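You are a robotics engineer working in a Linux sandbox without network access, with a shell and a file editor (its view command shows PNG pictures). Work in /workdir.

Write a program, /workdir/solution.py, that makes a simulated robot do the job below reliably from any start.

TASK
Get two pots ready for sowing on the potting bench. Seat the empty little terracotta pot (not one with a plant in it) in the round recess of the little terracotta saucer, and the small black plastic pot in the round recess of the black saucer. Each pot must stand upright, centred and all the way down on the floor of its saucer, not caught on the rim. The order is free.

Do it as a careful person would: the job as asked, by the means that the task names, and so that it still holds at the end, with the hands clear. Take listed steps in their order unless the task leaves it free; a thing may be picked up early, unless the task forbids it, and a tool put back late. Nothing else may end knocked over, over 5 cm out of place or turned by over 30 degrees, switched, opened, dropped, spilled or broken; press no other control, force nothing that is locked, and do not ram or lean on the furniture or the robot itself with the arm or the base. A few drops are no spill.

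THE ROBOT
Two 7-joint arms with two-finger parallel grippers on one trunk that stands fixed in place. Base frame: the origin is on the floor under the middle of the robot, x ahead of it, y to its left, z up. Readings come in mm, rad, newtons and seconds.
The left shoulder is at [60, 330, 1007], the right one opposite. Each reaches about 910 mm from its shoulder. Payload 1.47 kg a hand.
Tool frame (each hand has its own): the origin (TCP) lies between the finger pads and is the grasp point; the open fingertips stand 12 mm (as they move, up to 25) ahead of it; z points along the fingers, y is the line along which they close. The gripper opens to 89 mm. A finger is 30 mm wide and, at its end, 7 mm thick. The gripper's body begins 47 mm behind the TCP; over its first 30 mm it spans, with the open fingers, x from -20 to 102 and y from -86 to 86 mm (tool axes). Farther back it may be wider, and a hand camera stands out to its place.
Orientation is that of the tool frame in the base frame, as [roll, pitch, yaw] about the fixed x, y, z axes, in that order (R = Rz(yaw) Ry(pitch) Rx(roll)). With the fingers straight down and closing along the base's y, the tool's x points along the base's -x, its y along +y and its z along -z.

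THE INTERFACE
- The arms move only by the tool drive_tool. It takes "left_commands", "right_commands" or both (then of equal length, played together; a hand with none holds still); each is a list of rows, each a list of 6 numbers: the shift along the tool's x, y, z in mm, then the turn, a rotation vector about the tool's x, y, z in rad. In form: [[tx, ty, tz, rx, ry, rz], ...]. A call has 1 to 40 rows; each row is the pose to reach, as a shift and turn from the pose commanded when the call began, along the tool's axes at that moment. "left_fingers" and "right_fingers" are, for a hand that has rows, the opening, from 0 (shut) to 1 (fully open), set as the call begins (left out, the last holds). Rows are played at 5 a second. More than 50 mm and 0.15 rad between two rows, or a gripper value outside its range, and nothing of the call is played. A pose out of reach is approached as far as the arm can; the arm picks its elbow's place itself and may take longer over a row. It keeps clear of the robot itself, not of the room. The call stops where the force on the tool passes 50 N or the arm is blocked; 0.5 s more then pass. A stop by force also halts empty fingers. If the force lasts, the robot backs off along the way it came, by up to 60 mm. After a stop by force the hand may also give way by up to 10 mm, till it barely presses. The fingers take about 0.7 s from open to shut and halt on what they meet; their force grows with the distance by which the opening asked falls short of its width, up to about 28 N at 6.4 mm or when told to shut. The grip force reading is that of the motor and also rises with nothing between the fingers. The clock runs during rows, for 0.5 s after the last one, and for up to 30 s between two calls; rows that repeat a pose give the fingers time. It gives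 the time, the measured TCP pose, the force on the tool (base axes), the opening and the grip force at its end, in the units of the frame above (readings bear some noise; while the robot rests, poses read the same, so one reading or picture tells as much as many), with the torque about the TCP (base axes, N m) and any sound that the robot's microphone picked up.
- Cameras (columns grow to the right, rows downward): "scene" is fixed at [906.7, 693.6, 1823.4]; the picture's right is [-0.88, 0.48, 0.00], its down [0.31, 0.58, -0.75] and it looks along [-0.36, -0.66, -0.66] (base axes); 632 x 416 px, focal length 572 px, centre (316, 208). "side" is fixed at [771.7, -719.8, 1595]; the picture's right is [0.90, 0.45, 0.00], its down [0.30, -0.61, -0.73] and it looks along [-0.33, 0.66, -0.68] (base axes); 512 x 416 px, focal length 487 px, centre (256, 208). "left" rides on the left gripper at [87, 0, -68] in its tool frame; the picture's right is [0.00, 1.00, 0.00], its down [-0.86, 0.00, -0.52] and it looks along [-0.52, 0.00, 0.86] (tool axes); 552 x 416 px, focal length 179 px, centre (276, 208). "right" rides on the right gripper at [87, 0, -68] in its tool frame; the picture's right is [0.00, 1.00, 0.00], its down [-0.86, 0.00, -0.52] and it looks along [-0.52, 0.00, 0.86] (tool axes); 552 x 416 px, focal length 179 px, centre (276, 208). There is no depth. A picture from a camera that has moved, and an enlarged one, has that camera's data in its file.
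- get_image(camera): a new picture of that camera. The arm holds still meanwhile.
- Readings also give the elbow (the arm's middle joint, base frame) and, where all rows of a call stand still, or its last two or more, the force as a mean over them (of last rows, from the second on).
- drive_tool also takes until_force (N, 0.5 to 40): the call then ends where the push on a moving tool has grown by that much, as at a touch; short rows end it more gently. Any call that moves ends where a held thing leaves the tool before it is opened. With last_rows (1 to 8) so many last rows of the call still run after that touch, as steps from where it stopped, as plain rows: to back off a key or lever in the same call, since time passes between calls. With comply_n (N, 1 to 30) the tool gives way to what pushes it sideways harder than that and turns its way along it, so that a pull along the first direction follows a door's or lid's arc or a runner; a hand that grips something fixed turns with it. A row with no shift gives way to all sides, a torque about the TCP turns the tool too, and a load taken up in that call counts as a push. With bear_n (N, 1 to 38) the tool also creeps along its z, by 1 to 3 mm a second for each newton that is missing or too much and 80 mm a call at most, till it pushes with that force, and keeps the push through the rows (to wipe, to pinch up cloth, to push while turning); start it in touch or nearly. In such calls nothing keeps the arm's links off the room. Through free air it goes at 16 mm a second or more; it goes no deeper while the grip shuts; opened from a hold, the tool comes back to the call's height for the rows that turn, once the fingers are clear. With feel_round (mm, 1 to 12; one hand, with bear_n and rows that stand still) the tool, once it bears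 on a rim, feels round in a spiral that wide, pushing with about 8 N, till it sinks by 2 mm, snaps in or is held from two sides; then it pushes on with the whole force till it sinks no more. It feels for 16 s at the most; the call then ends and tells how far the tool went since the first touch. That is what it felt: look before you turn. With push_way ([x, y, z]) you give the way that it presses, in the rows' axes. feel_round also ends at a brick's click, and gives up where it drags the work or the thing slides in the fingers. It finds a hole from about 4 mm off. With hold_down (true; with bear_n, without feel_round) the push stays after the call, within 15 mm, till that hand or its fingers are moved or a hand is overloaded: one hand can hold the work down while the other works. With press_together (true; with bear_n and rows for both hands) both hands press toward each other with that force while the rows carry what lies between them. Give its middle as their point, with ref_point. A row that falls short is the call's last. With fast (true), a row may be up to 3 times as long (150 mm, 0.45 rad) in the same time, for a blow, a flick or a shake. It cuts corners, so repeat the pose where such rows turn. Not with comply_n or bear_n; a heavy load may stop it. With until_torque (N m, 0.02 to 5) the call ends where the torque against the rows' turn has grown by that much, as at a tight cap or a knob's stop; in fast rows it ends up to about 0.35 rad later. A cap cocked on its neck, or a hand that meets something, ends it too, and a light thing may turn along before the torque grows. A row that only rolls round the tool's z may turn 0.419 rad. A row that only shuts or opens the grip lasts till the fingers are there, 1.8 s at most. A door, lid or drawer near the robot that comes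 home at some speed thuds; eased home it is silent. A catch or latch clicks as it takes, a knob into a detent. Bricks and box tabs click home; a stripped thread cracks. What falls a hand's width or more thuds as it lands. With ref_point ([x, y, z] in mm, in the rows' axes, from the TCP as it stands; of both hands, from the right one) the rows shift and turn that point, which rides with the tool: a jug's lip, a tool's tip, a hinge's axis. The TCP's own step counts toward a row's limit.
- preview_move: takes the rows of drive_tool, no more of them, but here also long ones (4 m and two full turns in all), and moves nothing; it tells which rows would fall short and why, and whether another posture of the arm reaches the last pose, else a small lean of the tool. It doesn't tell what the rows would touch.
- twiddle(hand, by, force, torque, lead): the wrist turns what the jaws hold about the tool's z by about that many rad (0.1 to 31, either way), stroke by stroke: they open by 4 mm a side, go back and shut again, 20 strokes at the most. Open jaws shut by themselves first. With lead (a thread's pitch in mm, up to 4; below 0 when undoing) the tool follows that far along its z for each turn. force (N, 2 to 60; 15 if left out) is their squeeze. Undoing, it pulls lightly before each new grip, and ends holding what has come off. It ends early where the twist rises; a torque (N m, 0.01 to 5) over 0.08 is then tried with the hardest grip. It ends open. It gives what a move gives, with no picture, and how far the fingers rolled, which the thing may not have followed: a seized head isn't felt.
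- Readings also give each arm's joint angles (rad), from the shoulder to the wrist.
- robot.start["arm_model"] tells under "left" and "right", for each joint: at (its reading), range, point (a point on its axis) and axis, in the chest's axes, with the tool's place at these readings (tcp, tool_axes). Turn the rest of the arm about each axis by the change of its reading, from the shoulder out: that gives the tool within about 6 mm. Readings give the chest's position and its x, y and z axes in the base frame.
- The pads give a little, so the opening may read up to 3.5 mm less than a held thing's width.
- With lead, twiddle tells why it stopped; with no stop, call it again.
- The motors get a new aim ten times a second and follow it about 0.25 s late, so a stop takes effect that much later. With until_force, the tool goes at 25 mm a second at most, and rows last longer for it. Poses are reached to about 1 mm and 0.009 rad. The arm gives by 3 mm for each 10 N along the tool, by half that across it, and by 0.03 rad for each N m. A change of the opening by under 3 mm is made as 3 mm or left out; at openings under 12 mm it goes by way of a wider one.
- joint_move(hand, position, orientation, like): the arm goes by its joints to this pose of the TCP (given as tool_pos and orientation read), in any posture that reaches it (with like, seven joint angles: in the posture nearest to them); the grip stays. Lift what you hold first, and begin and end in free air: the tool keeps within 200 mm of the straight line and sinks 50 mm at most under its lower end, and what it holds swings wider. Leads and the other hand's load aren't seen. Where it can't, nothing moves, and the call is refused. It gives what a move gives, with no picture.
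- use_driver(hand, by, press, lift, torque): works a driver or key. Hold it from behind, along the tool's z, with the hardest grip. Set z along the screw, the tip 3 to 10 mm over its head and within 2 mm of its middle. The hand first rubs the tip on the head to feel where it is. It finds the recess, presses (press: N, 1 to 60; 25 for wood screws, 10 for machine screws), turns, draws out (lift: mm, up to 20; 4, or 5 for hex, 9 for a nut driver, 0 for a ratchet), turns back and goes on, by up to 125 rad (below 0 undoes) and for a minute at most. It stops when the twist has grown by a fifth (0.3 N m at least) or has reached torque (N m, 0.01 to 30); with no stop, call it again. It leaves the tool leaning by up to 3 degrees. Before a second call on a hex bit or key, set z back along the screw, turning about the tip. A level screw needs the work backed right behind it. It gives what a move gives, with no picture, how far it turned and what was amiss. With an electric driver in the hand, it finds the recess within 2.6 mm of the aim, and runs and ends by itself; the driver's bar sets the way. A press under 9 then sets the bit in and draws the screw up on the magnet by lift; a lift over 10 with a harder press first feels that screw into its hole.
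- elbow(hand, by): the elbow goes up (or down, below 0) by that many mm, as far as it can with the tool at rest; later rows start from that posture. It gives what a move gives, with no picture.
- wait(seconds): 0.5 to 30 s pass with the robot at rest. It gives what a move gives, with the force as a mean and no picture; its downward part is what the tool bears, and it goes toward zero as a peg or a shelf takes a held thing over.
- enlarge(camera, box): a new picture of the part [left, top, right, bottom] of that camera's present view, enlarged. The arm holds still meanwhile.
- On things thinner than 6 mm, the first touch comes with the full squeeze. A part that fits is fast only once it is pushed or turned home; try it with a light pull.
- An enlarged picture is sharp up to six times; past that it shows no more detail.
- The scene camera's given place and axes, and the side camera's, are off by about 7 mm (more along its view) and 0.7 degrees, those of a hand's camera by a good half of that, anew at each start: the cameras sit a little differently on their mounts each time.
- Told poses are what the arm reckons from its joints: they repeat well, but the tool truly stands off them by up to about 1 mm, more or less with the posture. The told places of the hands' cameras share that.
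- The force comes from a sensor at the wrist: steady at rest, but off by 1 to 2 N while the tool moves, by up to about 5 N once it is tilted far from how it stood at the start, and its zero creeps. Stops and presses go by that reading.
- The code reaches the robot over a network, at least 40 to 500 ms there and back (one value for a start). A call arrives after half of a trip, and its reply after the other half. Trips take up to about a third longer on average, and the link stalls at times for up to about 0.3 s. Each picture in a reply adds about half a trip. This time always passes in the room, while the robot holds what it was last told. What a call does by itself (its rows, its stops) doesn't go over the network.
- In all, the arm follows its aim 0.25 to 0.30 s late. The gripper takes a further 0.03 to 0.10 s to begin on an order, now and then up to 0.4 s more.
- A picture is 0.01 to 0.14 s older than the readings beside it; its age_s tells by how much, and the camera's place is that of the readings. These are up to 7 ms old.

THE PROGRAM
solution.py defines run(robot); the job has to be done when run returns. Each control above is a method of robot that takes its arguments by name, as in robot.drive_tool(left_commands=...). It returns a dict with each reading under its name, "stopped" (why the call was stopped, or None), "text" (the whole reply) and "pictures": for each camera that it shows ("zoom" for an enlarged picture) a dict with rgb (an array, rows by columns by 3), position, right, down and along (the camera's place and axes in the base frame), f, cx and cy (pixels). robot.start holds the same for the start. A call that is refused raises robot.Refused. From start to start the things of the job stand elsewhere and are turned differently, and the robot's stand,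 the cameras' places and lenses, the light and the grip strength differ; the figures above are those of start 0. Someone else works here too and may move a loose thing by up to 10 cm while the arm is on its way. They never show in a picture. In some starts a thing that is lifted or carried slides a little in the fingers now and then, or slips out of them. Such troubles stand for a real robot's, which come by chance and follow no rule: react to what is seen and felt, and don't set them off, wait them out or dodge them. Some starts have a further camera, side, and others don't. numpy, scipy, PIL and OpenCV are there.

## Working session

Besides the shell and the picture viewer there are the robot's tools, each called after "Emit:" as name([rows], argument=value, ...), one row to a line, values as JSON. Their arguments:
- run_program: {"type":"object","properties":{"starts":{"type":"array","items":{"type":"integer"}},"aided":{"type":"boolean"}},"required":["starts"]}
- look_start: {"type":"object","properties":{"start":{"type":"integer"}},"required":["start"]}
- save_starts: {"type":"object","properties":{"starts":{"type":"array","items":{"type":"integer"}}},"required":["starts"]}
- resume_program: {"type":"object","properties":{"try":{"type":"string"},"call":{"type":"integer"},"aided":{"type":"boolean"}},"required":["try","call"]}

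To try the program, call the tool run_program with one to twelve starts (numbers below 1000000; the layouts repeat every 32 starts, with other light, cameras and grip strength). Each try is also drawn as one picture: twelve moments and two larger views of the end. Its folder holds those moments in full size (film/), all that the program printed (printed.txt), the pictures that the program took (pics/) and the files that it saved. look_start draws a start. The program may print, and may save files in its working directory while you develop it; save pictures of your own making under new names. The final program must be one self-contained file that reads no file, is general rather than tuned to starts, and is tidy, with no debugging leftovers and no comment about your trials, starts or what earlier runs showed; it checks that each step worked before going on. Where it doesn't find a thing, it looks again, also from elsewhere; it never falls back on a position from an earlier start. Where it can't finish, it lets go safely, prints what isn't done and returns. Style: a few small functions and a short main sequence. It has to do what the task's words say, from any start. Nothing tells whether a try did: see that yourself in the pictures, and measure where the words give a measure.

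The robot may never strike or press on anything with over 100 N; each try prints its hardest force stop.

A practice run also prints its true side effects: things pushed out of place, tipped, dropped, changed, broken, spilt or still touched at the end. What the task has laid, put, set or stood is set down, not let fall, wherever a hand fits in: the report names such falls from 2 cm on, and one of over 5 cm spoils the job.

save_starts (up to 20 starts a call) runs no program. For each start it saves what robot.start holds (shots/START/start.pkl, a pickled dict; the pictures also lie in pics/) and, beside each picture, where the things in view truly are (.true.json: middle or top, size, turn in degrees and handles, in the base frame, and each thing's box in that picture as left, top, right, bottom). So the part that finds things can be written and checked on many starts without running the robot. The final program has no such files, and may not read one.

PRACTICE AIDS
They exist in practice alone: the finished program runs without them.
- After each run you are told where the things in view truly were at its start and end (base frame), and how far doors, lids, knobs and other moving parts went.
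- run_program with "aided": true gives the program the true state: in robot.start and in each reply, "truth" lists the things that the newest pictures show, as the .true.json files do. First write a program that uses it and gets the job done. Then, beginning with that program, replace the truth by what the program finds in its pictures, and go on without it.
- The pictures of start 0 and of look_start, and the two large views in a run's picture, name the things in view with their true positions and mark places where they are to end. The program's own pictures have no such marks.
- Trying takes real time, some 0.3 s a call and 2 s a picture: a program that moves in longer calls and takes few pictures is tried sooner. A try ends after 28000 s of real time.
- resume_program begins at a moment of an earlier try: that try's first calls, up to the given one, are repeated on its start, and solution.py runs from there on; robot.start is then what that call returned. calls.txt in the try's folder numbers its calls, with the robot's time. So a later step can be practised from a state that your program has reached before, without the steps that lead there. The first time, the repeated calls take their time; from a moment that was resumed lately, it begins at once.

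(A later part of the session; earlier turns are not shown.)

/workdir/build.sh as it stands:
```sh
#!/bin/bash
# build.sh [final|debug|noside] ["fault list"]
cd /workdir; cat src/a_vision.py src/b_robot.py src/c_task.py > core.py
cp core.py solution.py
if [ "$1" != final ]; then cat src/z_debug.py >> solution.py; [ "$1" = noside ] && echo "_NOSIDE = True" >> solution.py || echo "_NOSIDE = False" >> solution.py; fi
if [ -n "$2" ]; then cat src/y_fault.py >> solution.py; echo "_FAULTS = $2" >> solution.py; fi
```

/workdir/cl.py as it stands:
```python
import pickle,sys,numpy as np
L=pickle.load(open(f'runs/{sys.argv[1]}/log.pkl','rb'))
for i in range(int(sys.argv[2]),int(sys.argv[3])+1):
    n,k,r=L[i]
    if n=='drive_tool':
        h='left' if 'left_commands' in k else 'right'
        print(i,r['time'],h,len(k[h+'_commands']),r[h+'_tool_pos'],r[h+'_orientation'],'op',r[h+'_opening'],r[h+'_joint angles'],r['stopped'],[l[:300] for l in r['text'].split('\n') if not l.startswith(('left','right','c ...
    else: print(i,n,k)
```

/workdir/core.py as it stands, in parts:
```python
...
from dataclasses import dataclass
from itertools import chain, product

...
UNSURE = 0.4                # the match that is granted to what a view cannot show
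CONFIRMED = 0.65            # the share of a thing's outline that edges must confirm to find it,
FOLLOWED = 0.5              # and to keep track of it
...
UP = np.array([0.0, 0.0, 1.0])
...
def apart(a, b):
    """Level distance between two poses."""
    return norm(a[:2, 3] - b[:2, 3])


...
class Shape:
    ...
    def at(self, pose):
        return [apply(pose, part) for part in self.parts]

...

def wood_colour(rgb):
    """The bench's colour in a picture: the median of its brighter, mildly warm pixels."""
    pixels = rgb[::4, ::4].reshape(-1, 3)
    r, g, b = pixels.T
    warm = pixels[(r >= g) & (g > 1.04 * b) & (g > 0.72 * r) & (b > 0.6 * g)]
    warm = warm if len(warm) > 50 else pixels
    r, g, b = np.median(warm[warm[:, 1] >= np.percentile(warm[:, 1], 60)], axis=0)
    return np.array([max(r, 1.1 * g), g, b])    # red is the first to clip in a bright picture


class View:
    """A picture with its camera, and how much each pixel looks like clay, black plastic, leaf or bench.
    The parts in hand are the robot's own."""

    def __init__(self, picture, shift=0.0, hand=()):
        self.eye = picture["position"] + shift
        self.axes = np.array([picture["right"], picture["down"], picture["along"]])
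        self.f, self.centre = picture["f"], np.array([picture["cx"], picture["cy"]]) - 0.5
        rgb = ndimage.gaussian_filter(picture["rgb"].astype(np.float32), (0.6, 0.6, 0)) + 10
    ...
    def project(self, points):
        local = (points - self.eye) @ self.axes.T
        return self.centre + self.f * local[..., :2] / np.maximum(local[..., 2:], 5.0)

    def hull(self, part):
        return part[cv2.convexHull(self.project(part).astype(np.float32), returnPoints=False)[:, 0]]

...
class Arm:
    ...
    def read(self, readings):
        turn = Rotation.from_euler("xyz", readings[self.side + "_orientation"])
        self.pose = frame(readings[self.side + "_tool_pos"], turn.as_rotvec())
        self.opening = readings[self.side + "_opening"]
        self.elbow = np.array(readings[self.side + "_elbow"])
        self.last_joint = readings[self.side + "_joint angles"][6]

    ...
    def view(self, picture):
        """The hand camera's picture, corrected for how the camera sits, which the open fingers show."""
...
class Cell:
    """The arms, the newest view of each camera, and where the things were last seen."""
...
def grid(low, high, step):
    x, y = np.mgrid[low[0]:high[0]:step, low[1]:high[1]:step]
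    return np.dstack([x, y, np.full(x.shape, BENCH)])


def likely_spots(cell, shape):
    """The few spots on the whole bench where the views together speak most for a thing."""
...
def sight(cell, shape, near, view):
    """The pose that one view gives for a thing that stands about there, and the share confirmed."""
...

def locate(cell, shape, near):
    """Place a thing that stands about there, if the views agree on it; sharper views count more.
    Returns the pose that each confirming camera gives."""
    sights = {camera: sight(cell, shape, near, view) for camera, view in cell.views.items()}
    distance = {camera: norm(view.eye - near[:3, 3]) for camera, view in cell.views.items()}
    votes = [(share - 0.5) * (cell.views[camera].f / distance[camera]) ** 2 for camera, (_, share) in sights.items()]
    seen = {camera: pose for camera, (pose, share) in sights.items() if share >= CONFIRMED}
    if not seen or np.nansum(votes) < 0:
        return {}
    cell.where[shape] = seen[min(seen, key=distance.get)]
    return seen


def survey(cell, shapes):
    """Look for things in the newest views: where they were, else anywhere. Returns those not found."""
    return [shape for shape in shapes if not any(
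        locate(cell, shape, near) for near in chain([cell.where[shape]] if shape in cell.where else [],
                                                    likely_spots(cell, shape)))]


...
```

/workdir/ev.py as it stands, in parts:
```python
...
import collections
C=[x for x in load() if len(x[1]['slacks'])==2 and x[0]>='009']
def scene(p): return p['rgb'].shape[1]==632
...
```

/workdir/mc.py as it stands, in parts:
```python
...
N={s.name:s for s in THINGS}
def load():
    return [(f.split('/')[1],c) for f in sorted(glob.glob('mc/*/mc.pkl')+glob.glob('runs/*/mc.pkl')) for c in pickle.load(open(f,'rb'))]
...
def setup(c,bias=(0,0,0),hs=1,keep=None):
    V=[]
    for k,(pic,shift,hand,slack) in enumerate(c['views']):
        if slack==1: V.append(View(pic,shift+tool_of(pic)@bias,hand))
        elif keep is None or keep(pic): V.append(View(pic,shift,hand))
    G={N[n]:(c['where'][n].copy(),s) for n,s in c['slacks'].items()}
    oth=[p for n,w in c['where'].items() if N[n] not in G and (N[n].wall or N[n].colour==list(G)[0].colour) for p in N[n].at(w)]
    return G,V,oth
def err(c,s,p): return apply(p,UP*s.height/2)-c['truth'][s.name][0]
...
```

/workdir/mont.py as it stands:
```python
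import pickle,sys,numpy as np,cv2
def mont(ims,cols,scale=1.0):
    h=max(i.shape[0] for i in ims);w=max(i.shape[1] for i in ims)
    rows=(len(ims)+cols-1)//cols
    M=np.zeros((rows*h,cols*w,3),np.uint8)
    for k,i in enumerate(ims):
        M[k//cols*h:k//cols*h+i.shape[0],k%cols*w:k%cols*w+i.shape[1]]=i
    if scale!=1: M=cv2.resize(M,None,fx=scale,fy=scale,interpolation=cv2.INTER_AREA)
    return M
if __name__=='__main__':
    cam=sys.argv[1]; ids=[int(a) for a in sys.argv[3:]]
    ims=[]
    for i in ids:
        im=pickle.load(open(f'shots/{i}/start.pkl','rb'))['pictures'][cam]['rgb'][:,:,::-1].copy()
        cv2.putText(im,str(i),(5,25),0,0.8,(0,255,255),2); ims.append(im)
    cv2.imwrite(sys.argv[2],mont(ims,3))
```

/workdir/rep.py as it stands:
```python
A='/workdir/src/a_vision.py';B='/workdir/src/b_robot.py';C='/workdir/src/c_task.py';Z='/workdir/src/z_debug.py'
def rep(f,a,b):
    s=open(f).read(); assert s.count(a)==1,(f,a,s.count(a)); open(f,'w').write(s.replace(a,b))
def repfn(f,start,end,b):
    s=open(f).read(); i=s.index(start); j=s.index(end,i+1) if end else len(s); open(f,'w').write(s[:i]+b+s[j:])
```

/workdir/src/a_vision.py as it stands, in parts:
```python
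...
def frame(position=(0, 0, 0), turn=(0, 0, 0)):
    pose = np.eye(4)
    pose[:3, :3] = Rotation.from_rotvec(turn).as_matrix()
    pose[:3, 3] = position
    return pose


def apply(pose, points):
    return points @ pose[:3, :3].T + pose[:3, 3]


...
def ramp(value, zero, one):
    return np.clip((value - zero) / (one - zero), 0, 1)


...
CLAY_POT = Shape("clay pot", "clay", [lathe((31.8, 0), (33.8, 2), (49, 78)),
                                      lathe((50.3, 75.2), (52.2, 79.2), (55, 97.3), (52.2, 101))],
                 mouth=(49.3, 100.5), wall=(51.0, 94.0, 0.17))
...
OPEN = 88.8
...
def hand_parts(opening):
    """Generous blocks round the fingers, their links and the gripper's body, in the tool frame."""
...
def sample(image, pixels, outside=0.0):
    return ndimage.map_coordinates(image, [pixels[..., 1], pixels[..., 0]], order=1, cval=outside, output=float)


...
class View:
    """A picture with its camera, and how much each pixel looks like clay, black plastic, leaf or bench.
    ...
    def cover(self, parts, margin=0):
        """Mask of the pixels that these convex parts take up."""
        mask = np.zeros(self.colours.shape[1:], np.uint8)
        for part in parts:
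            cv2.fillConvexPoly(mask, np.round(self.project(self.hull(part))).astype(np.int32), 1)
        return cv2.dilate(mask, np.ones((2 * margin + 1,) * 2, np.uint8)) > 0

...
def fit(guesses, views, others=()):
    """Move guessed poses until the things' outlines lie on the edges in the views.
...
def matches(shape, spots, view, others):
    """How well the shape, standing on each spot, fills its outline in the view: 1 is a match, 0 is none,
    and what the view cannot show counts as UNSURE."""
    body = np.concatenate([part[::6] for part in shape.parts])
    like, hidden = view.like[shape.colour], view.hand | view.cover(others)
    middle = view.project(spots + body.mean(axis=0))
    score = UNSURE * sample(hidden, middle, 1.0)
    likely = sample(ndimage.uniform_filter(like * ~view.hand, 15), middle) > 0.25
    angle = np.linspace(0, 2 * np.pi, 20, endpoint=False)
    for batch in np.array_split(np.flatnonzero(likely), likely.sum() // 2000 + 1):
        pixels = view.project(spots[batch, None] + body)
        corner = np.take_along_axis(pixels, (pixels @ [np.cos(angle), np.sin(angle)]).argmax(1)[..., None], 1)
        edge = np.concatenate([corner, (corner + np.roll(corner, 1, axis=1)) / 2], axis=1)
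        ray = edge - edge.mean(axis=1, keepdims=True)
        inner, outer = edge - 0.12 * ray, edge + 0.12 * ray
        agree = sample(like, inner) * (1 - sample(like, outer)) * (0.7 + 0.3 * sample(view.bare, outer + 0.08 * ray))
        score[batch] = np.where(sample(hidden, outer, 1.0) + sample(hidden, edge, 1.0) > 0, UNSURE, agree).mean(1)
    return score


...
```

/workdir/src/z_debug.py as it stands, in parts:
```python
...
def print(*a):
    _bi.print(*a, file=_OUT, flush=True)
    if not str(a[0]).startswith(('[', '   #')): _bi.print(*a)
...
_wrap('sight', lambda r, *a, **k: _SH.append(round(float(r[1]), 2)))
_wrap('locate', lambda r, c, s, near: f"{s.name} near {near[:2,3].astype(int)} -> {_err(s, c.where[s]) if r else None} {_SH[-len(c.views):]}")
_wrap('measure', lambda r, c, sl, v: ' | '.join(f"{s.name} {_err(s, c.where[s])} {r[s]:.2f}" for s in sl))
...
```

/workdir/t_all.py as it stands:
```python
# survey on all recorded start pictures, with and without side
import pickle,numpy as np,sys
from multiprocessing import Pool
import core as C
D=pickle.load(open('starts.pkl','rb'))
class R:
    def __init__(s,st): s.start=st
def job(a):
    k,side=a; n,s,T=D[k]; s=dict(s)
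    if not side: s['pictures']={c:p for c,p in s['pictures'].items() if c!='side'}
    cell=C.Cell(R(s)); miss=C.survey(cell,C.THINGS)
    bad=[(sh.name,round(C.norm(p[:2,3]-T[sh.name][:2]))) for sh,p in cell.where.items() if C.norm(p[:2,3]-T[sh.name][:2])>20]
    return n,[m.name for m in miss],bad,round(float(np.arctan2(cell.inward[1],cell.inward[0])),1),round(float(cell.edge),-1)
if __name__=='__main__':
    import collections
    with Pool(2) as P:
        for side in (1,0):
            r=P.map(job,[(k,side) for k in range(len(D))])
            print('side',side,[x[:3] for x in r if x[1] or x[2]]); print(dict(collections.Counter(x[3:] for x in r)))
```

```bash
cd /workdir && sed -i "s/and x\[0\]>='009'\]/and x[0]>='009' and x[0][:3] not in ('012','013')]/" ev.py && python ev.py > ev_old.txt; cat ev_old.txt
python - <<'E'
from rep import *
repfn(A,'def wood_colour(rgb):','class View:','''def wood_colour(rgb):
    """The bench's colour in a picture, from its brighter, mildly warm pixels."""
    pixels = rgb[::4, ::4].reshape(-1, 3)
    r, g, b = pixels.T
    warm = pixels[(r >= g) & (g > 1.04 * b) & (g > 0.66 * r) & (b > 0.6 * g)]
    r, g, b = (warm if len(warm) > 50 else pixels).T
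    bright = g >= np.percentile(g, 60)
    green, blue = np.median(g[bright]), np.median(b[bright])
    redness = np.percentile((r / g)[g > 0.8 * green], 60)   # red is the first to clip in the brightest ones
    return np.array([max(redness, 1.1) * green, green, blue])


''')
rep(A,'CONFIRMED = 0.65 ','CONFIRMED = 0.72 ')
E
./build.sh debug; sed -n '/^def wood_colour/,/^class View/p' core.py; python ev.py; python t_all.py
```

```text
both 381 heldC rms 0.99 max 2.7 sh 0.998 0.992 tilt 0.5 | heldB rms 0.95 max 1.8 sh 0.935 0.994 tilt 0.6 | seatC rms 1.48 max 9.8 sh 0.996 0.989 tilt 0.1 | seatB rms 0.71 max 2.2 sh 0.932 0.985 tilt 0.1 |
scene 762 heldC rms 1.02 max 3.3 sh 0.992 0.983 tilt 0.5 | heldB rms 1.45 max 3.9 sh 0.926 0.977 tilt 0.7 | seatC rms 1.41 max 9.8 sh 0.992 0.982 tilt 0.1 | seatB rms 0.90 max 3.3 sh 0.919 0.966 tilt 0.1 |
def wood_colour(rgb):
    """The bench's colour in a picture, from its brighter, mildly warm pixels."""
    pixels = rgb[::4, ::4].reshape(-1, 3)
    r, g, b = pixels.T
    warm = pixels[(r >= g) & (g > 1.04 * b) & (g > 0.66 * r) & (b > 0.6 * g)]
    r, g, b = (warm if len(warm) > 50 else pixels).T
    bright = g >= np.percentile(g, 60)
    green, blue = np.median(g[bright]), np.median(b[bright])
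    redness = np.percentile((r / g)[g > 0.8 * green], 60)   # red is the first to clip in the brightest ones
    return np.array([max(redness, 1.1) * green, green, blue])


class View:
both 381 heldC rms 0.97 max 2.7 sh 0.998 0.991 tilt 0.5 | heldB rms 0.94 max 1.8 sh 0.935 0.997 tilt 0.6 | seatC rms 0.78 max 1.9 sh 0.996 0.993 tilt 0.1 | seatB rms 0.71 max 2.2 sh 0.932 0.992 tilt 0.1 |
scene 762 heldC rms 1.03 max 3.3 sh 0.992 0.982 tilt 0.5 | heldB rms 1.44 max 3.9 sh 0.926 0.979 tilt 0.7 | seatC rms 1.05 max 3.4 sh 0.992 0.983 tilt 0.1 | seatB rms 0.95 max 4.7 sh 0.919 0.971 tilt 0.1 |
side 1 [(5003, [], [('black pot', 24), ('black saucer', 25)])]
{(0.0, 460.0): 66, (0.8, 460.0): 7, (-0.0, 470.0): 10, (0.0, 520.0): 1, (0.0, 450.0): 5, (0.0, 510.0): 2, (0.0, 500.0): 1}
side 0 [(5003, [], [('black pot', 24), ('black saucer', 25)])]
{(0.0, 460.0): 61, (0.8, 460.0): 7, (-0.0, 470.0): 13, (0.0, 510.0): 3, (0.0, 450.0): 7, (0.0, 500.0): 1}
```

```bash
cd /workdir && cat mc.py | head -30; cat > ev4.py <<'E'
from mc import *
import core, importlib.util
sp=importlib.util.spec_from_file_location('o','src_bak3/a_vision.py'); o=importlib.util.module_from_spec(sp); import sys; sys.modules['o']=o; sp.loader.exec_module(o)
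NEW=core.wood_colour
C=[x for x in load() if len(x[1]['slacks'])==1 and x[0]>='009' and x[0][:3] not in ('012','013')]
def job(a):
    k,new=a; run,c=C[k]; core.wood_colour=NEW if new else o.wood_colour
    G,V,oth=setup(c); pot,=list(G); r=fit(G,V,oth)
    return np.r_[err(c,pot,r[pot][0]),r[pot][1],pot is CLAY_POT,len(V)>1]
if __name__=='__main__':
  with Pool(2) as P:
    for new in (0,1):
        R=np.array(P.map(job,[(k,new) for k in range(len(C))])); d=norm(R[:,:2],axis=1); ok=d<25
        for nm,m in (('clay hand',(R[:,4]>0)&(R[:,5]==0)),('black hand',(R[:,4]==0)&(R[:,5]==0)),('clay multi',(R[:,4]>0)&(R[:,5]>0)),('black multi',(R[:,4]==0)&(R[:,5]>0))):
            m=m&ok; print(new,nm,m.sum(),'err',np.percentile(d[m],[50,90,100]).round(1),'share',np.nanpercentile(R[m,3],[0,2,10,50]).round(2))
E
python ev4.py
```

```text
from core import *
import core,pickle,glob,sys
from multiprocessing import Pool
np.set_printoptions(precision=1,suppress=True,linewidth=200)
N={s.name:s for s in THINGS}
def load():
    return [(f.split('/')[1],c) for f in sorted(glob.glob('mc/*/mc.pkl')+glob.glob('runs/*/mc.pkl')) for c in pickle.load(open(f,'rb'))]
def tool_of(pic):
    A=np.array([pic['right'],pic['down'],pic['along']]); M=np.array([[0,1,0],[-.857,0,-.515],[-.515,0,.857]]); return A.T@M
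def setup(c,bias=(0,0,0),hs=1,keep=None):
    V=[]
    for k,(pic,shift,hand,slack) in enumerate(c['views']):
        if slack==1: V.append(View(pic,shift+tool_of(pic)@bias,hand))
        elif keep is None or keep(pic): V.append(View(pic,shift,hand))
    G={N[n]:(c['where'][n].copy(),s) for n,s in c['slacks'].items()}
    oth=[p for n,w in c['where'].items() if N[n] not in G and (N[n].wall or N[n].colour==list(G)[0].colour) for p in N[n].at(w)]
    return G,V,oth
def err(c,s,p): return apply(p,UP*s.height/2)-c['truth'][s.name][0]
from mont import mont
def draw(G,V,oth,r,size=520):
    """overlay; view drifts are refitted with the things fixed"""
    ims=[]
    for v in V:
        P={s:r[s][0] for s in G}; d=np.zeros(3); v.slack=ASKEW*norm(v.eye-list(P.values())[0][:3,3])
        for span in (12,8,5,3,2,2):
            J=[];O=[]
            for s in G:
                near=oth+[p for o in G if o is not s for p in o.at(P[o])]
                off,way,pts,gr=v.edges(s,frame(d)@P[s],v.hand|v.cover([p+d for p in near],3),span); ok=~np.isnan(off); J.append(way[ok]);O.append(off[ok])
            J=np.concatenate(J);O=np.concatenate(O); w=1/(1+(O/max(span/4,.7))**2)**2
0 clay hand 140 err [0.9 2.1 4. ] share [0.9 0.9 0.9 1. ]
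0 black hand 179 err [1.  1.9 2.9] share [0.6 0.7 0.8 0.9]
0 clay multi 78 err [1.1 2.  3.6] share [1. 1. 1. 1.]
0 black multi 96 err [1.3 2.2 5.3] share [0.8 0.9 0.9 0.9]
1 clay hand 140 err [0.9 2.1 4. ] share [0.9 0.9 0.9 1. ]
1 black hand 179 err [1.  1.9 2.9] share [0.6 0.7 0.8 0.9]
1 clay multi 78 err [1.1 2.  3.6] share [1. 1. 1. 1.]
1 black multi 96 err [1.3 2.3 5.3] share [0.8 0.9 0.9 0.9]
```

```bash
cd /workdir && cat > t_hov.py <<'E'
import glob,re,numpy as np,collections
T=collections.defaultdict(list)
for f in sorted(glob.glob('runs/*/dbg.txt')):
    run=f.split('/')[1]
    if run<'009' or run[:3] in('012','013'): continue
    L=open(f).read().split('\n')
    for a,l in zip(L,L[1:]):
        m=re.match(r'\[(\d+)\] locate (\w+ \w+) near \[(.*?)\] -> (.*) (\[[^\[]*\])$',l.strip())
        if m and 'make_plan' in a and m[4]!='None':
            T[m[2]].append((eval(m[5].replace('nan','0'))[-1],run,m[1]))
for k,v in T.items(): print(k,len(v),sorted(v)[:10])
E
python t_hov.py
```

```text
clay pot 78 [(0.0, '016_start204', '6'), (0.82, '016_start204', '86'), (0.85, '010_start16', '5'), (0.85, '015_start172', '4'), (0.86, '014_start131', '38'), (0.86, '015_start181', '5'), (0.86, '016_start195', '39'), (0.88, '014_start137', '62'), (0.89, '014_start142', '38'), (0.89, '015_start160', '5')]
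black pot 96 [(0.73, '016_start202', '5'), (0.74, '015_start168', '31'), (0.76, '011_start104', '32'), (0.76, '014_start136', '38'), (0.77, '014_start147', '45'), (0.78, '014_start138', '39'), (0.78, '015_start168', '55'), (0.81, '011_start200', '29'), (0.81, '011_start51', '4'), (0.82, '011_start100', '34')]
```

```bash
cd /workdir && python - <<'E'
from rep import *
rep(A,'''CONFIRMED = 0.72            # the share of a thing's outline that edges must confirm to find it,
FOLLOWED = 0.5              # and to keep track of it''','''FOUND = 0.75                # the share of a thing's outline that edges must confirm to find it anew,
CONFIRMED = 0.65            # to find it again where it was,
FOLLOWED = 0.5              # and to keep track of it''')
rep(A,'from itertools import chain, product','from itertools import product')
rep(C,'def locate(cell, shape, near):','def locate(cell, shape, near, least=CONFIRMED):')
rep(C,'if share >= CONFIRMED}','if share >= least}')
rep(C,'''    return [shape for shape in shapes if not any(
        locate(cell, shape, near) for near in chain([cell.where[shape]] if shape in cell.where else [],
                                                    likely_spots(cell, shape)))]''','''    moved = [shape for shape in shapes if not (shape in cell.where and locate(cell, shape, cell.where[shape]))]
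    return [shape for shape in moved if not any(locate(cell, shape, spot, FOUND) for spot in likely_spots(cell, shape))]''')
rep(Z,'lambda r, c, s, near: ','lambda r, c, s, near, *a: ')
E
./build.sh debug; awk 'length>120' core.py; grep -n "chain" core.py; python t_all.py; grep "locate" runs/016_start204/dbg.txt | head -12 | cut -c1-170
```

```text
side 1 [(2002, [], [('black pot', 26)]), (5003, [], [('black pot', 24), ('black saucer', 25)])]
{(0.0, 460.0): 66, (0.8, 460.0): 7, (-0.0, 470.0): 10, (0.0, 520.0): 1, (0.0, 450.0): 5, (0.0, 510.0): 2, (0.0, 500.0): 1}
side 0 [(2002, [], [('black pot', 26)]), (5003, [], [('black pot', 24), ('black saucer', 25)])]
{(0.0, 460.0): 61, (0.8, 460.0): 7, (-0.0, 470.0): 13, (0.0, 510.0): 3, (0.0, 450.0): 7, (0.0, 500.0): 1}
[0] locate clay pot near [ 766 -114] -> [ 767.4 -116.4  879.9] tilt 0.1 ERR [ 1.5 -2.4  0.4] truetilt 0 [0.94, 0.93, 0.93, 0.95]
[0] locate black pot near [ 790 -372] -> [ 790.9 -367.6  880. ] tilt 0.0 ERR [4.8 2.3 0. ] truetilt 0 [0.92, 0.87, nan, 0.95]
[0] locate clay saucer near [ 550 -378] -> [ 550.6 -373.6  880. ] tilt 0.0 ERR [ 0.6  2.4 -0. ] truetilt 0 [1.0, 0.96, 0.99, 1.0]
[0] locate black saucer near [ 544 -210] -> [ 543.2 -208.4  880. ] tilt 0.0 ERR [ 2.2  2.6 -0. ] truetilt 0 [1.0, 1.0, 1.0, 1.0]
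[6] locate clay pot near [ 767 -116] -> [ 771.3 -115.6  879.9] tilt 0.1 ERR [ 5.3 -1.7  0.4] truetilt 0 [0.98, 0.93, 0.0]
[6] locate clay pot near [ 771 -115] -> [ 771.3 -115.6  879.9] tilt 0.1 ERR [ 5.3 -1.7  0.4] truetilt 0 [0.98, 0.93, 0.0]
[10] locate clay pot near [ 771 -115] -> [ 766.5 -114.5  880.3] tilt 0.1 ERR [ 0.5 -0.5  0.8] truetilt 0 [0.99, 0.92, 0.95]
[10] locate black pot near [ 790 -367] -> [ 787.9 -372.1  879.9] tilt 0.0 ERR [ 1.9 -2.1 -0.1] truetilt 0 [0.92, 0.87, 0.93]
[10] locate clay saucer near [ 550 -373] -> [ 561.9 -359.   880. ] tilt 0.0 ERR [11.9 17.   0. ] truetilt 0 [nan, 0.96, 0.66]
[10] locate black saucer near [ 543 -208] -> [ 543.4 -211.1  879.8] tilt 0.0 ERR [ 2.4 -0.1 -0.2] truetilt 0 [nan, 1.0, 0.76]
[43] locate black pot near [ 787 -372] -> [ 786.5 -370.8  880.3] tilt 0.1 ERR [ 0.4 -0.7  0.3] truetilt 0 [0.88, 0.82, 0.94]
[43] locate clay pot near [ 550 -377] -> [ 548.9 -376.6  886. ] tilt 0.0 ERR [-1.1 -0.6  0.5] truetilt 0 [0.97, 0.99, 0.25]
```

```bash
cd /workdir && head -20 runs/016_start204/dbg.txt | cut -c1-170; python cl.py 016_start204 1 11 | cut -c1-220; python - <<'E'
import pickle,numpy as np
from PIL import Image
L=pickle.load(open('runs/016_start204/log.pkl','rb'))
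ims=[list(L[i][2]['pictures'].values())[0]['rgb'] for i in (6,10)]
Image.fromarray(np.hstack(ims)).save('v/a.png')
E
```

```text
[0] locate clay pot near [ 766 -114] -> [ 767.4 -116.4  879.9] tilt 0.1 ERR [ 1.5 -2.4  0.4] truetilt 0 [0.94, 0.93, 0.93, 0.95]
[0] locate black pot near [ 790 -372] -> [ 790.9 -367.6  880. ] tilt 0.0 ERR [4.8 2.3 0. ] truetilt 0 [0.92, 0.87, nan, 0.95]
[0] locate clay saucer near [ 550 -378] -> [ 550.6 -373.6  880. ] tilt 0.0 ERR [ 0.6  2.4 -0. ] truetilt 0 [1.0, 0.96, 0.99, 1.0]
[0] locate black saucer near [ 544 -210] -> [ 543.2 -208.4  880. ] tilt 0.0 ERR [ 2.2  2.6 -0. ] truetilt 0 [1.0, 1.0, 1.0, 1.0]
[0] make_plan clay pot right direct True cost 1.9 posture [604.8  -1.5] pitch 0
[6] locate clay pot near [ 767 -116] -> [ 771.3 -115.6  879.9] tilt 0.1 ERR [ 5.3 -1.7  0.4] truetilt 0 [0.98, 0.93, 0.0]
[6] locate clay pot near [ 771 -115] -> [ 771.3 -115.6  879.9] tilt 0.1 ERR [ 5.3 -1.7  0.4] truetilt 0 [0.98, 0.93, 0.0]
[6] make_plan clay pot right direct True cost 1.4 posture [607.9  -1.5] pitch 0
[10] locate clay pot near [ 771 -115] -> [ 766.5 -114.5  880.3] tilt 0.1 ERR [ 0.5 -0.5  0.8] truetilt 0 [0.99, 0.92, 0.95]
[10] locate black pot near [ 790 -367] -> [ 787.9 -372.1  879.9] tilt 0.0 ERR [ 1.9 -2.1 -0.1] truetilt 0 [0.92, 0.87, 0.93]
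[10] locate clay saucer near [ 550 -373] -> [ 561.9 -359.   880. ] tilt 0.0 ERR [11.9 17.   0. ] truetilt 0 [nan, 0.96, 0.66]
[10] locate black saucer near [ 543 -208] -> [ 543.4 -211.1  879.8] tilt 0.0 ERR [ 2.4 -0.1 -0.2] truetilt 0 [nan, 1.0, 0.76]
[10] is_seated clay pot False off [204.6 244.5  -5.7]
[12] measure clay pot [ 766.6 -114.3  880.4] tilt 0.3 ERR [ 0.3 -0.3  0.9] truetilt 0 0.99
[14] measure clay pot [ 766.7 -114.4  880.2] tilt 0.4 ERR [ 0.4 -0.4  0.7] truetilt 0 0.95
   #16 30.3 right n4 [717.4, -130.2, 974.5] F[1.3, 0.6, 1.7] op12.1  
[20] measure clay pot [ 762.4 -117.4  913.8] tilt 1.6 ERR [ 0.5 -0.6  0.3] truetilt 2 0.99
[20] inspect True rim in tool [-1.1 49.8  3.9]
[24] measure clay pot [ 563.  -359.7  913.2] tilt 0.7 ERR [ 0.7 -1.1 -0.3] truetilt 1 1.00 | clay saucer [ 550.5 -377.2  879.9] tilt 0.0 ERR [ 0.5 -1.2 -0.1] truetilt 0 1
[24] inspect True rim in tool [-1.1 50.   6.5]
1 11.5 left 40 [311.6, 412.5, 1200.3] [2.929, 0.064, 1.059] op 88.7 [-0.515, -0.663, -0.009, 1.965, 0.215, 1.78, 0.595] None []
2 14.3 left 11 [310.1, 499.2, 1207.8] [3.049, 0.261, 2.019] op 88.7 [-0.784, -0.501, -0.033, 1.836, 0.269, 1.803, 1.283] None []
3 18.4 right 17 [707.1, -133.2, 1043.7] [2.971, -0.004, 1.829] op 88.7 [0.777, 0.803, -0.983, 0.967, 0.686, 1.471, -1.81] None []
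4 get_image {'camera': 'scene'}
5 get_image {'camera': 'side'}
6 get_image {'camera': 'right'}
7 21.0 right 4 [710.6, -132.0, 1042.1] [2.97, -0.003, 1.831] op 88.7 [0.759, 0.817, -0.972, 0.939, 0.689, 1.478, -1.805] None []
8 get_image {'camera': 'scene'}
9 get_image {'camera': 'side'}
10 get_image {'camera': 'right'}
11 23.9 right 6 [717.8, -129.7, 1017.2] [2.97, 0.002, 1.887] op 43.9 [0.757, 0.836, -0.944, 0.976, 0.693, 1.422, -1.869] None []
```

View /workdir/v/a.png

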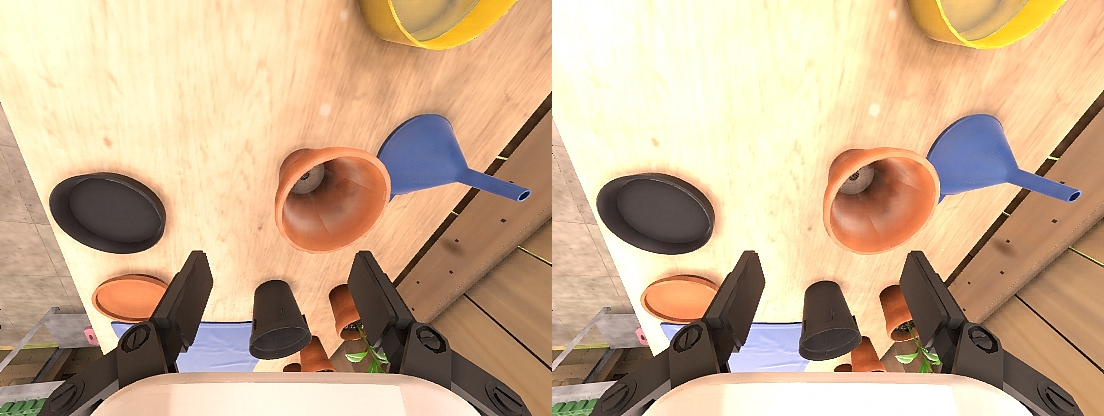

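```bash
cd /workdir && cat > mkhov.py <<'E'
import pickle,glob,numpy as np
H=[]
NM={'little clay pot':'clay pot','small plastic plant pot':'black pot'}
for f in sorted(glob.glob('runs/*/log.pkl')):
    run=f.split('/')[1]
    if run<'009' or run[:3] in('012','013'): continue
    L=pickle.load(open(f,'rb')); last=L[0][2]; cnt=0
    for i,(n,k,r) in enumerate(L):
        if n=='drive_tool': last={**last,**r}
        if n=='get_image' and k['camera'] in('left','right') and last[k['camera']+'_opening']>80:
            h=k['camera']; p=r['pictures'][h]
            for t in r.get('truth') or []:
                if t['name'] in NM and 'centre' in t and not t.get('tilt') and np.linalg.norm(np.array(t['centre'][:2])-last[h+'_tool_pos'][:2])<90 and last[h+'_tool_pos'][2]<1080 and t['centre'][2]<931:
                    H.append((run,i,NM[t['name']],np.array(t['centre'][:2]+[880.]),p,last[h+'_tool_pos'],last[h+'_orientation']))
pickle.dump(H,open('hov.pkl','wb')); print(len(H))
E
python mkhov.py; cat > t_hov2.py <<'E'
from mc import *
import core, importlib.util,sys
sp=importlib.util.spec_from_file_location('o','src_bak3/a_vision.py'); o=importlib.util.module_from_spec(sp); sys.modules['o']=o; sp.loader.exec_module(o)
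np.set_printoptions(precision=2)
NEW=core.wood_colour
H=pickle.load(open('hov.pkl','rb'))
def job(a):
    k,new=a; run,i,nm,pos,p,tp,ori=H[k]; core.wood_colour=NEW if new else o.wood_colour
    pose=frame(tp,Rotation.from_euler('xyz',ori).as_rotvec()); v=View(p,0.,[apply(pose,q) for q in hand_parts(OPEN)])
    return matches(N[nm],grid(pos-9,pos+10,3).reshape(-1,3),v,[]).max()
if __name__=='__main__':
  with Pool(2) as P:
    for new in (0,1):
        R=np.array(P.map(job,[(k,new) for k in range(len(H))]))
        for nm in ('clay pot','black pot'):
            m=np.array([h[2]==nm for h in H]); print(new,nm,m.sum(),np.percentile(R[m],[0,2,10,50]),[(H[k][0][3:],H[k][1],round(float(R[k]),2)) for k in np.argsort(R+~m)[:5]])
E
python t_hov2.py
```

```text
174
0 clay pot 90 [0.   0.49 0.69 0.88] [('_start40', 4, 0.0), ('_start204', 6, 0.28), ('_start180', 4, 0.55), ('_start147', 11, 0.6), ('_start206', 51, 0.62)]
0 black pot 84 [0.65 0.77 0.82 0.91] [('_start204', 43, 0.65), ('_start197', 5, 0.75), ('_start144', 6, 0.78), ('_start1', 42, 0.78), ('_start210', 53, 0.79)]
1 clay pot 90 [0.   0.6  0.77 0.91] [('_start40', 4, 0.0), ('_start204', 6, 0.28), ('_start161', 5, 0.69), ('_start181', 5, 0.7), ('_start16', 5, 0.7)]
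1 black pot 84 [0.78 0.79 0.84 0.92] [('_start144', 6, 0.78), ('_start204', 43, 0.79), ('_start210', 53, 0.79), ('_start2002', 44, 0.79), ('_start142', 5, 0.8)]
```

```bash
cd /workdir && cat > t_hov3.py <<'E'
from mc import *
import core
from PIL import Image
H=pickle.load(open('hov.pkl','rb')); rows=[]
for run,i,nm,pos,p,tp,ori in H:
    if (run[3:],i) in (('_start40',4),('_start204',6)):
        v=View(p); g=lambda m:np.dstack([(m*255).astype(np.uint8)]*3)
        rgb=ndimage.gaussian_filter(p['rgb'].astype(np.float32),(0.6,0.6,0))+10
        print(run,wood_colour(rgb),v.project(pos+50*UP)); im=p['rgb'].copy()
        for q in N[nm].at(frame(pos)): cv2.polylines(im,[v.project(v.hull(q)).astype(np.int32)],True,(0,255,0))
        rows.append(np.hstack([im,g(v.like['clay']),g(v.bare)]))
Image.fromarray(np.vstack(rows)).save('v/a.png')
E
python t_hov3.py
```

```text
010_start40 [232.6 194.2 159.2] [306.5 204.3]
011_start40 [230.9 192.9 158. ] [225.9 194.4]
016_start204 [273.2 248.3 205.8] [312.5 183.8]
```

View /workdir/v/a.png

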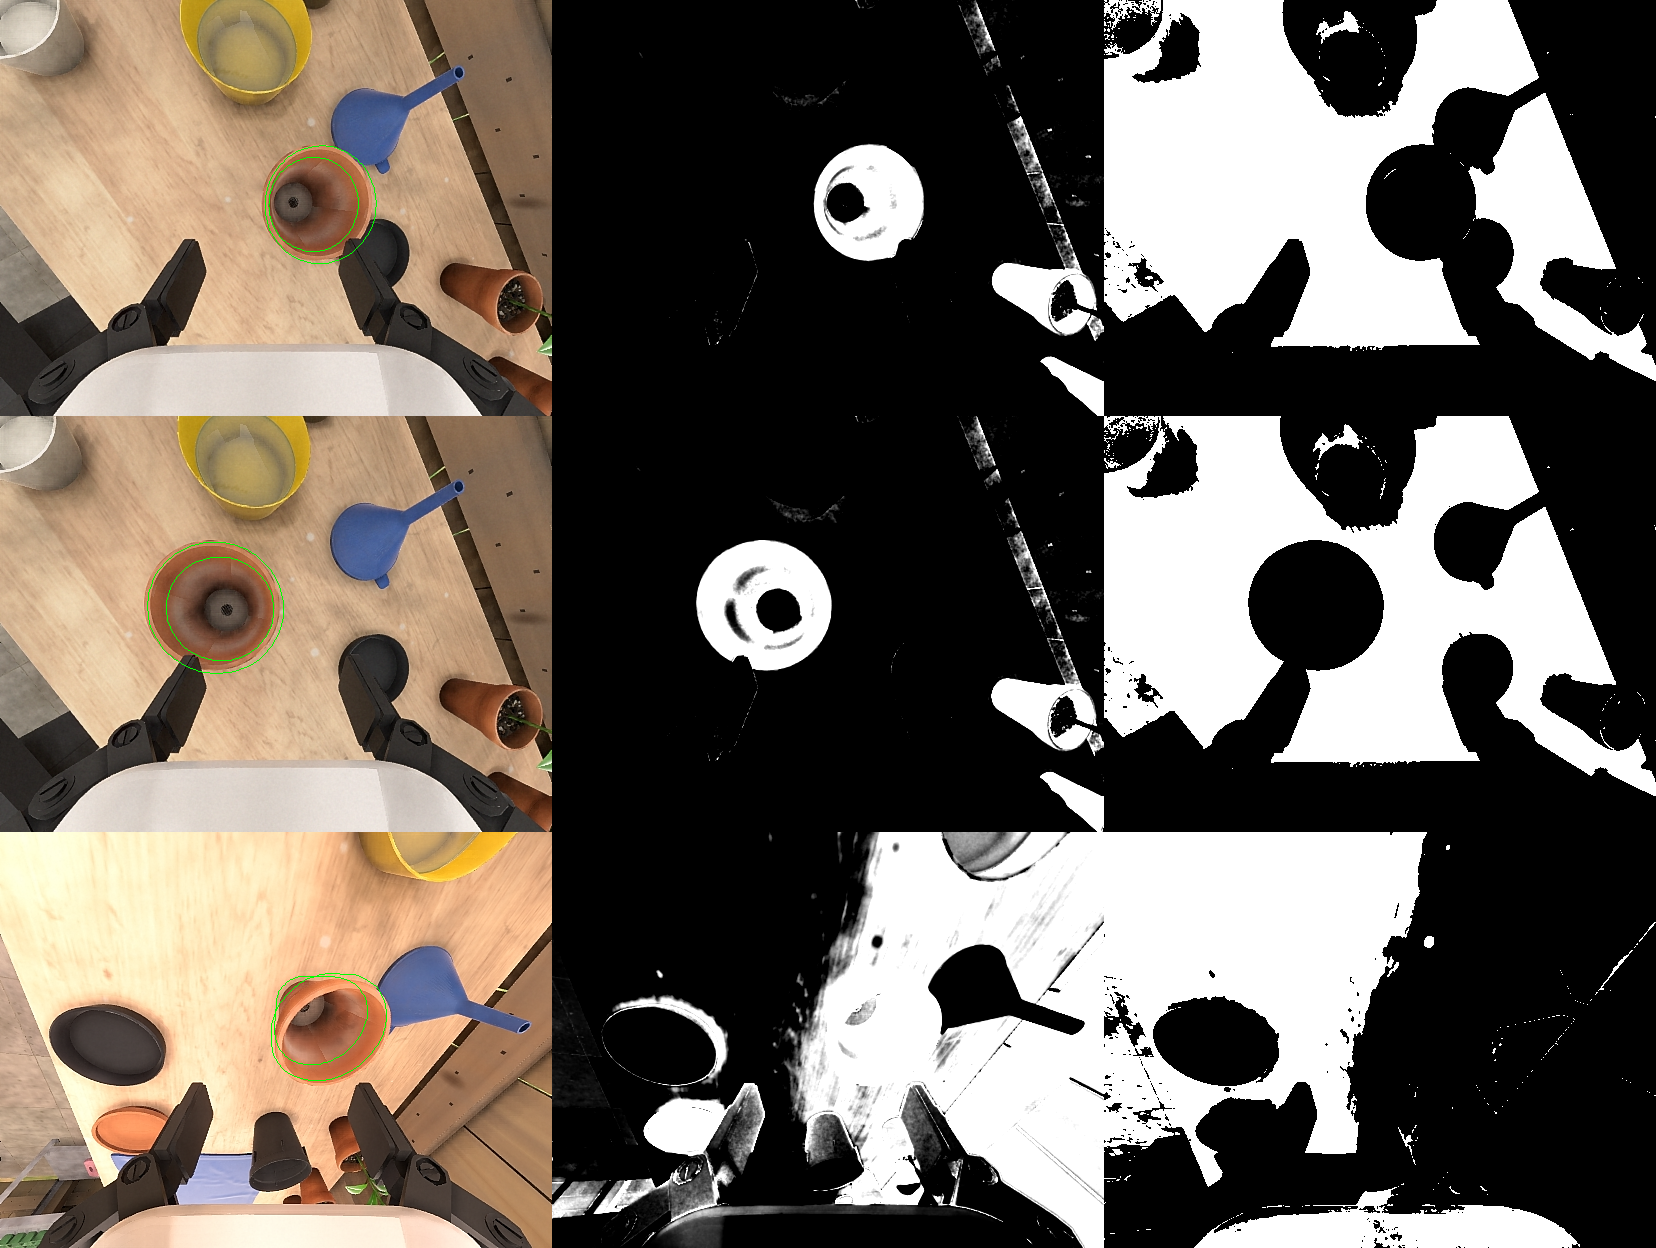

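```bash
cd /workdir && python - <<'E'
from rep import *
rep(A,'''    like, hidden = view.like[shape.colour], view.hand | view.cover(others)
''','''    like, tone, hidden = view.like[shape.colour], view.tone[shape.colour], view.hand | view.cover(others)
''')
rep(A,'''    likely = sample(ndimage.uniform_filter(like * ~view.hand, 15), middle) > 0.25
''','''    likely = sample(ndimage.maximum_filter(ndimage.uniform_filter(like * ~view.hand, 15), 25), middle) > 0.25
''')
rep(A,'''        agree = sample(like, inner) * (1 - sample(like, outer)) * (0.7 + 0.3 * sample(view.bare, outer + 0.08 * ray))
''','''        ends = np.maximum(1 - sample(like, outer), ramp(sample(tone, inner) - sample(tone, outer), 0.1, 0.35))
        agree = sample(like, inner) * ends * (0.7 + 0.3 * sample(view.bare, outer + 0.08 * ray))
''')
E
./build.sh debug; python t_hov2.py; (time python t_all.py) 2>&1 | grep -v "^$\|user\|sys"
```

```text
0 clay pot 90 [0.68 0.79 0.85 0.93] [('_start204', 6, 0.68), ('_start16', 5, 0.78), ('_start147', 11, 0.79), ('_start135', 94, 0.81), ('_start180', 4, 0.81)]
0 black pot 84 [0.65 0.77 0.83 0.91] [('_start204', 43, 0.65), ('_start197', 5, 0.75), ('_start1', 42, 0.78), ('_start181', 32, 0.79), ('_start142', 5, 0.8)]
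1 clay pot 90 [0.68 0.8  0.86 0.93] [('_start204', 6, 0.68), ('_start16', 5, 0.78), ('_start135', 94, 0.81), ('_start142', 38, 0.83), ('_start161', 5, 0.85)]
1 black pot 84 [0.79 0.8  0.85 0.92] [('_start204', 43, 0.79), ('_start142', 5, 0.8), ('_start2002', 44, 0.81), ('_start210', 53, 0.81), ('_start18', 40, 0.82)]
side 1 [(2002, [], [('black pot', 26)]), (5003, [], [('black pot', 24), ('black saucer', 25)])]
{(0.0, 460.0): 66, (0.8, 460.0): 7, (-0.0, 470.0): 10, (0.0, 520.0): 1, (0.0, 450.0): 5, (0.0, 510.0): 2, (0.0, 500.0): 1}
side 0 [(2002, [], [('black pot', 26)]), (5003, [], [('black pot', 24), ('black saucer', 25)])]
{(0.0, 460.0): 61, (0.8, 460.0): 7, (-0.0, 470.0): 13, (0.0, 510.0): 3, (0.0, 450.0): 7, (0.0, 500.0): 1}
real	4m9.676s
```

```bash
cd /workdir && cat > t_sel.py <<'E'
import pickle,numpy as np,sys
from multiprocessing import Pool
import core as C
D=pickle.load(open('starts.pkl','rb'))
class R:
    def __init__(s,st): s.start=st
def job(k):
    n,s,T=D[k]; cell=C.Cell(R(s)); cell.where={sh:C.frame(T[sh.name]) for sh in C.THINGS}; out=[]
    for sh in C.THINGS:
        row=[]
        for cam,v in cell.views.items():
            p,share=C.sight(cell,sh,cell.where[sh],v)
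            if share>=.65: row.append((C.apart(p,cell.where[sh]),share,C.norm(v.eye-T[sh.name]),v.eye[2]-880,v.f,cam))
        out.append(row)
    return out
if __name__=='__main__':
    with Pool(2) as P: Rr=[r for o in P.map(job,range(len(D))) for r in o if r]
    pickle.dump(Rr,open('sel.pkl','wb'))
    for side in (1,0):
      for name,key in dict(dist=lambda x:x[2],steep=lambda x:x[2]**2/x[3],vote=lambda x:-(x[1]-.5)*(x[4]/x[2])**2,dshare=lambda x:x[2]/(x[1]-.5),steepshare=lambda x:x[2]**2/x[3]/(x[1]-.5)).items():
        e=[min(rr,key=key)[0] for rr in ([x for x in r if side or x[5]!='side'] for r in Rr) if rr]; print(side,name,np.percentile(e,[50,90,98,100]).round(1))
E
python t_sel.py
```

```text
1 dist [ 2.9  7.4 12.1 24.8]
1 steep [ 3.2  9.6 17.5 26. ]
1 vote [ 8.2 16.3 21.6 33.8]
1 dshare [ 3.   7.5 12.2 24.8]
1 steepshare [ 3.2 10.4 17.1 26. ]
0 dist [ 2.9  7.9 13.1 24.8]
0 steep [ 3.1 10.6 17.5 26. ]
0 vote [11.5 20.6 31.2 38.1]
0 dshare [ 3.   8.1 14.4 26. ]
0 steepshare [ 3.2 11.8 17.6 26. ]
```

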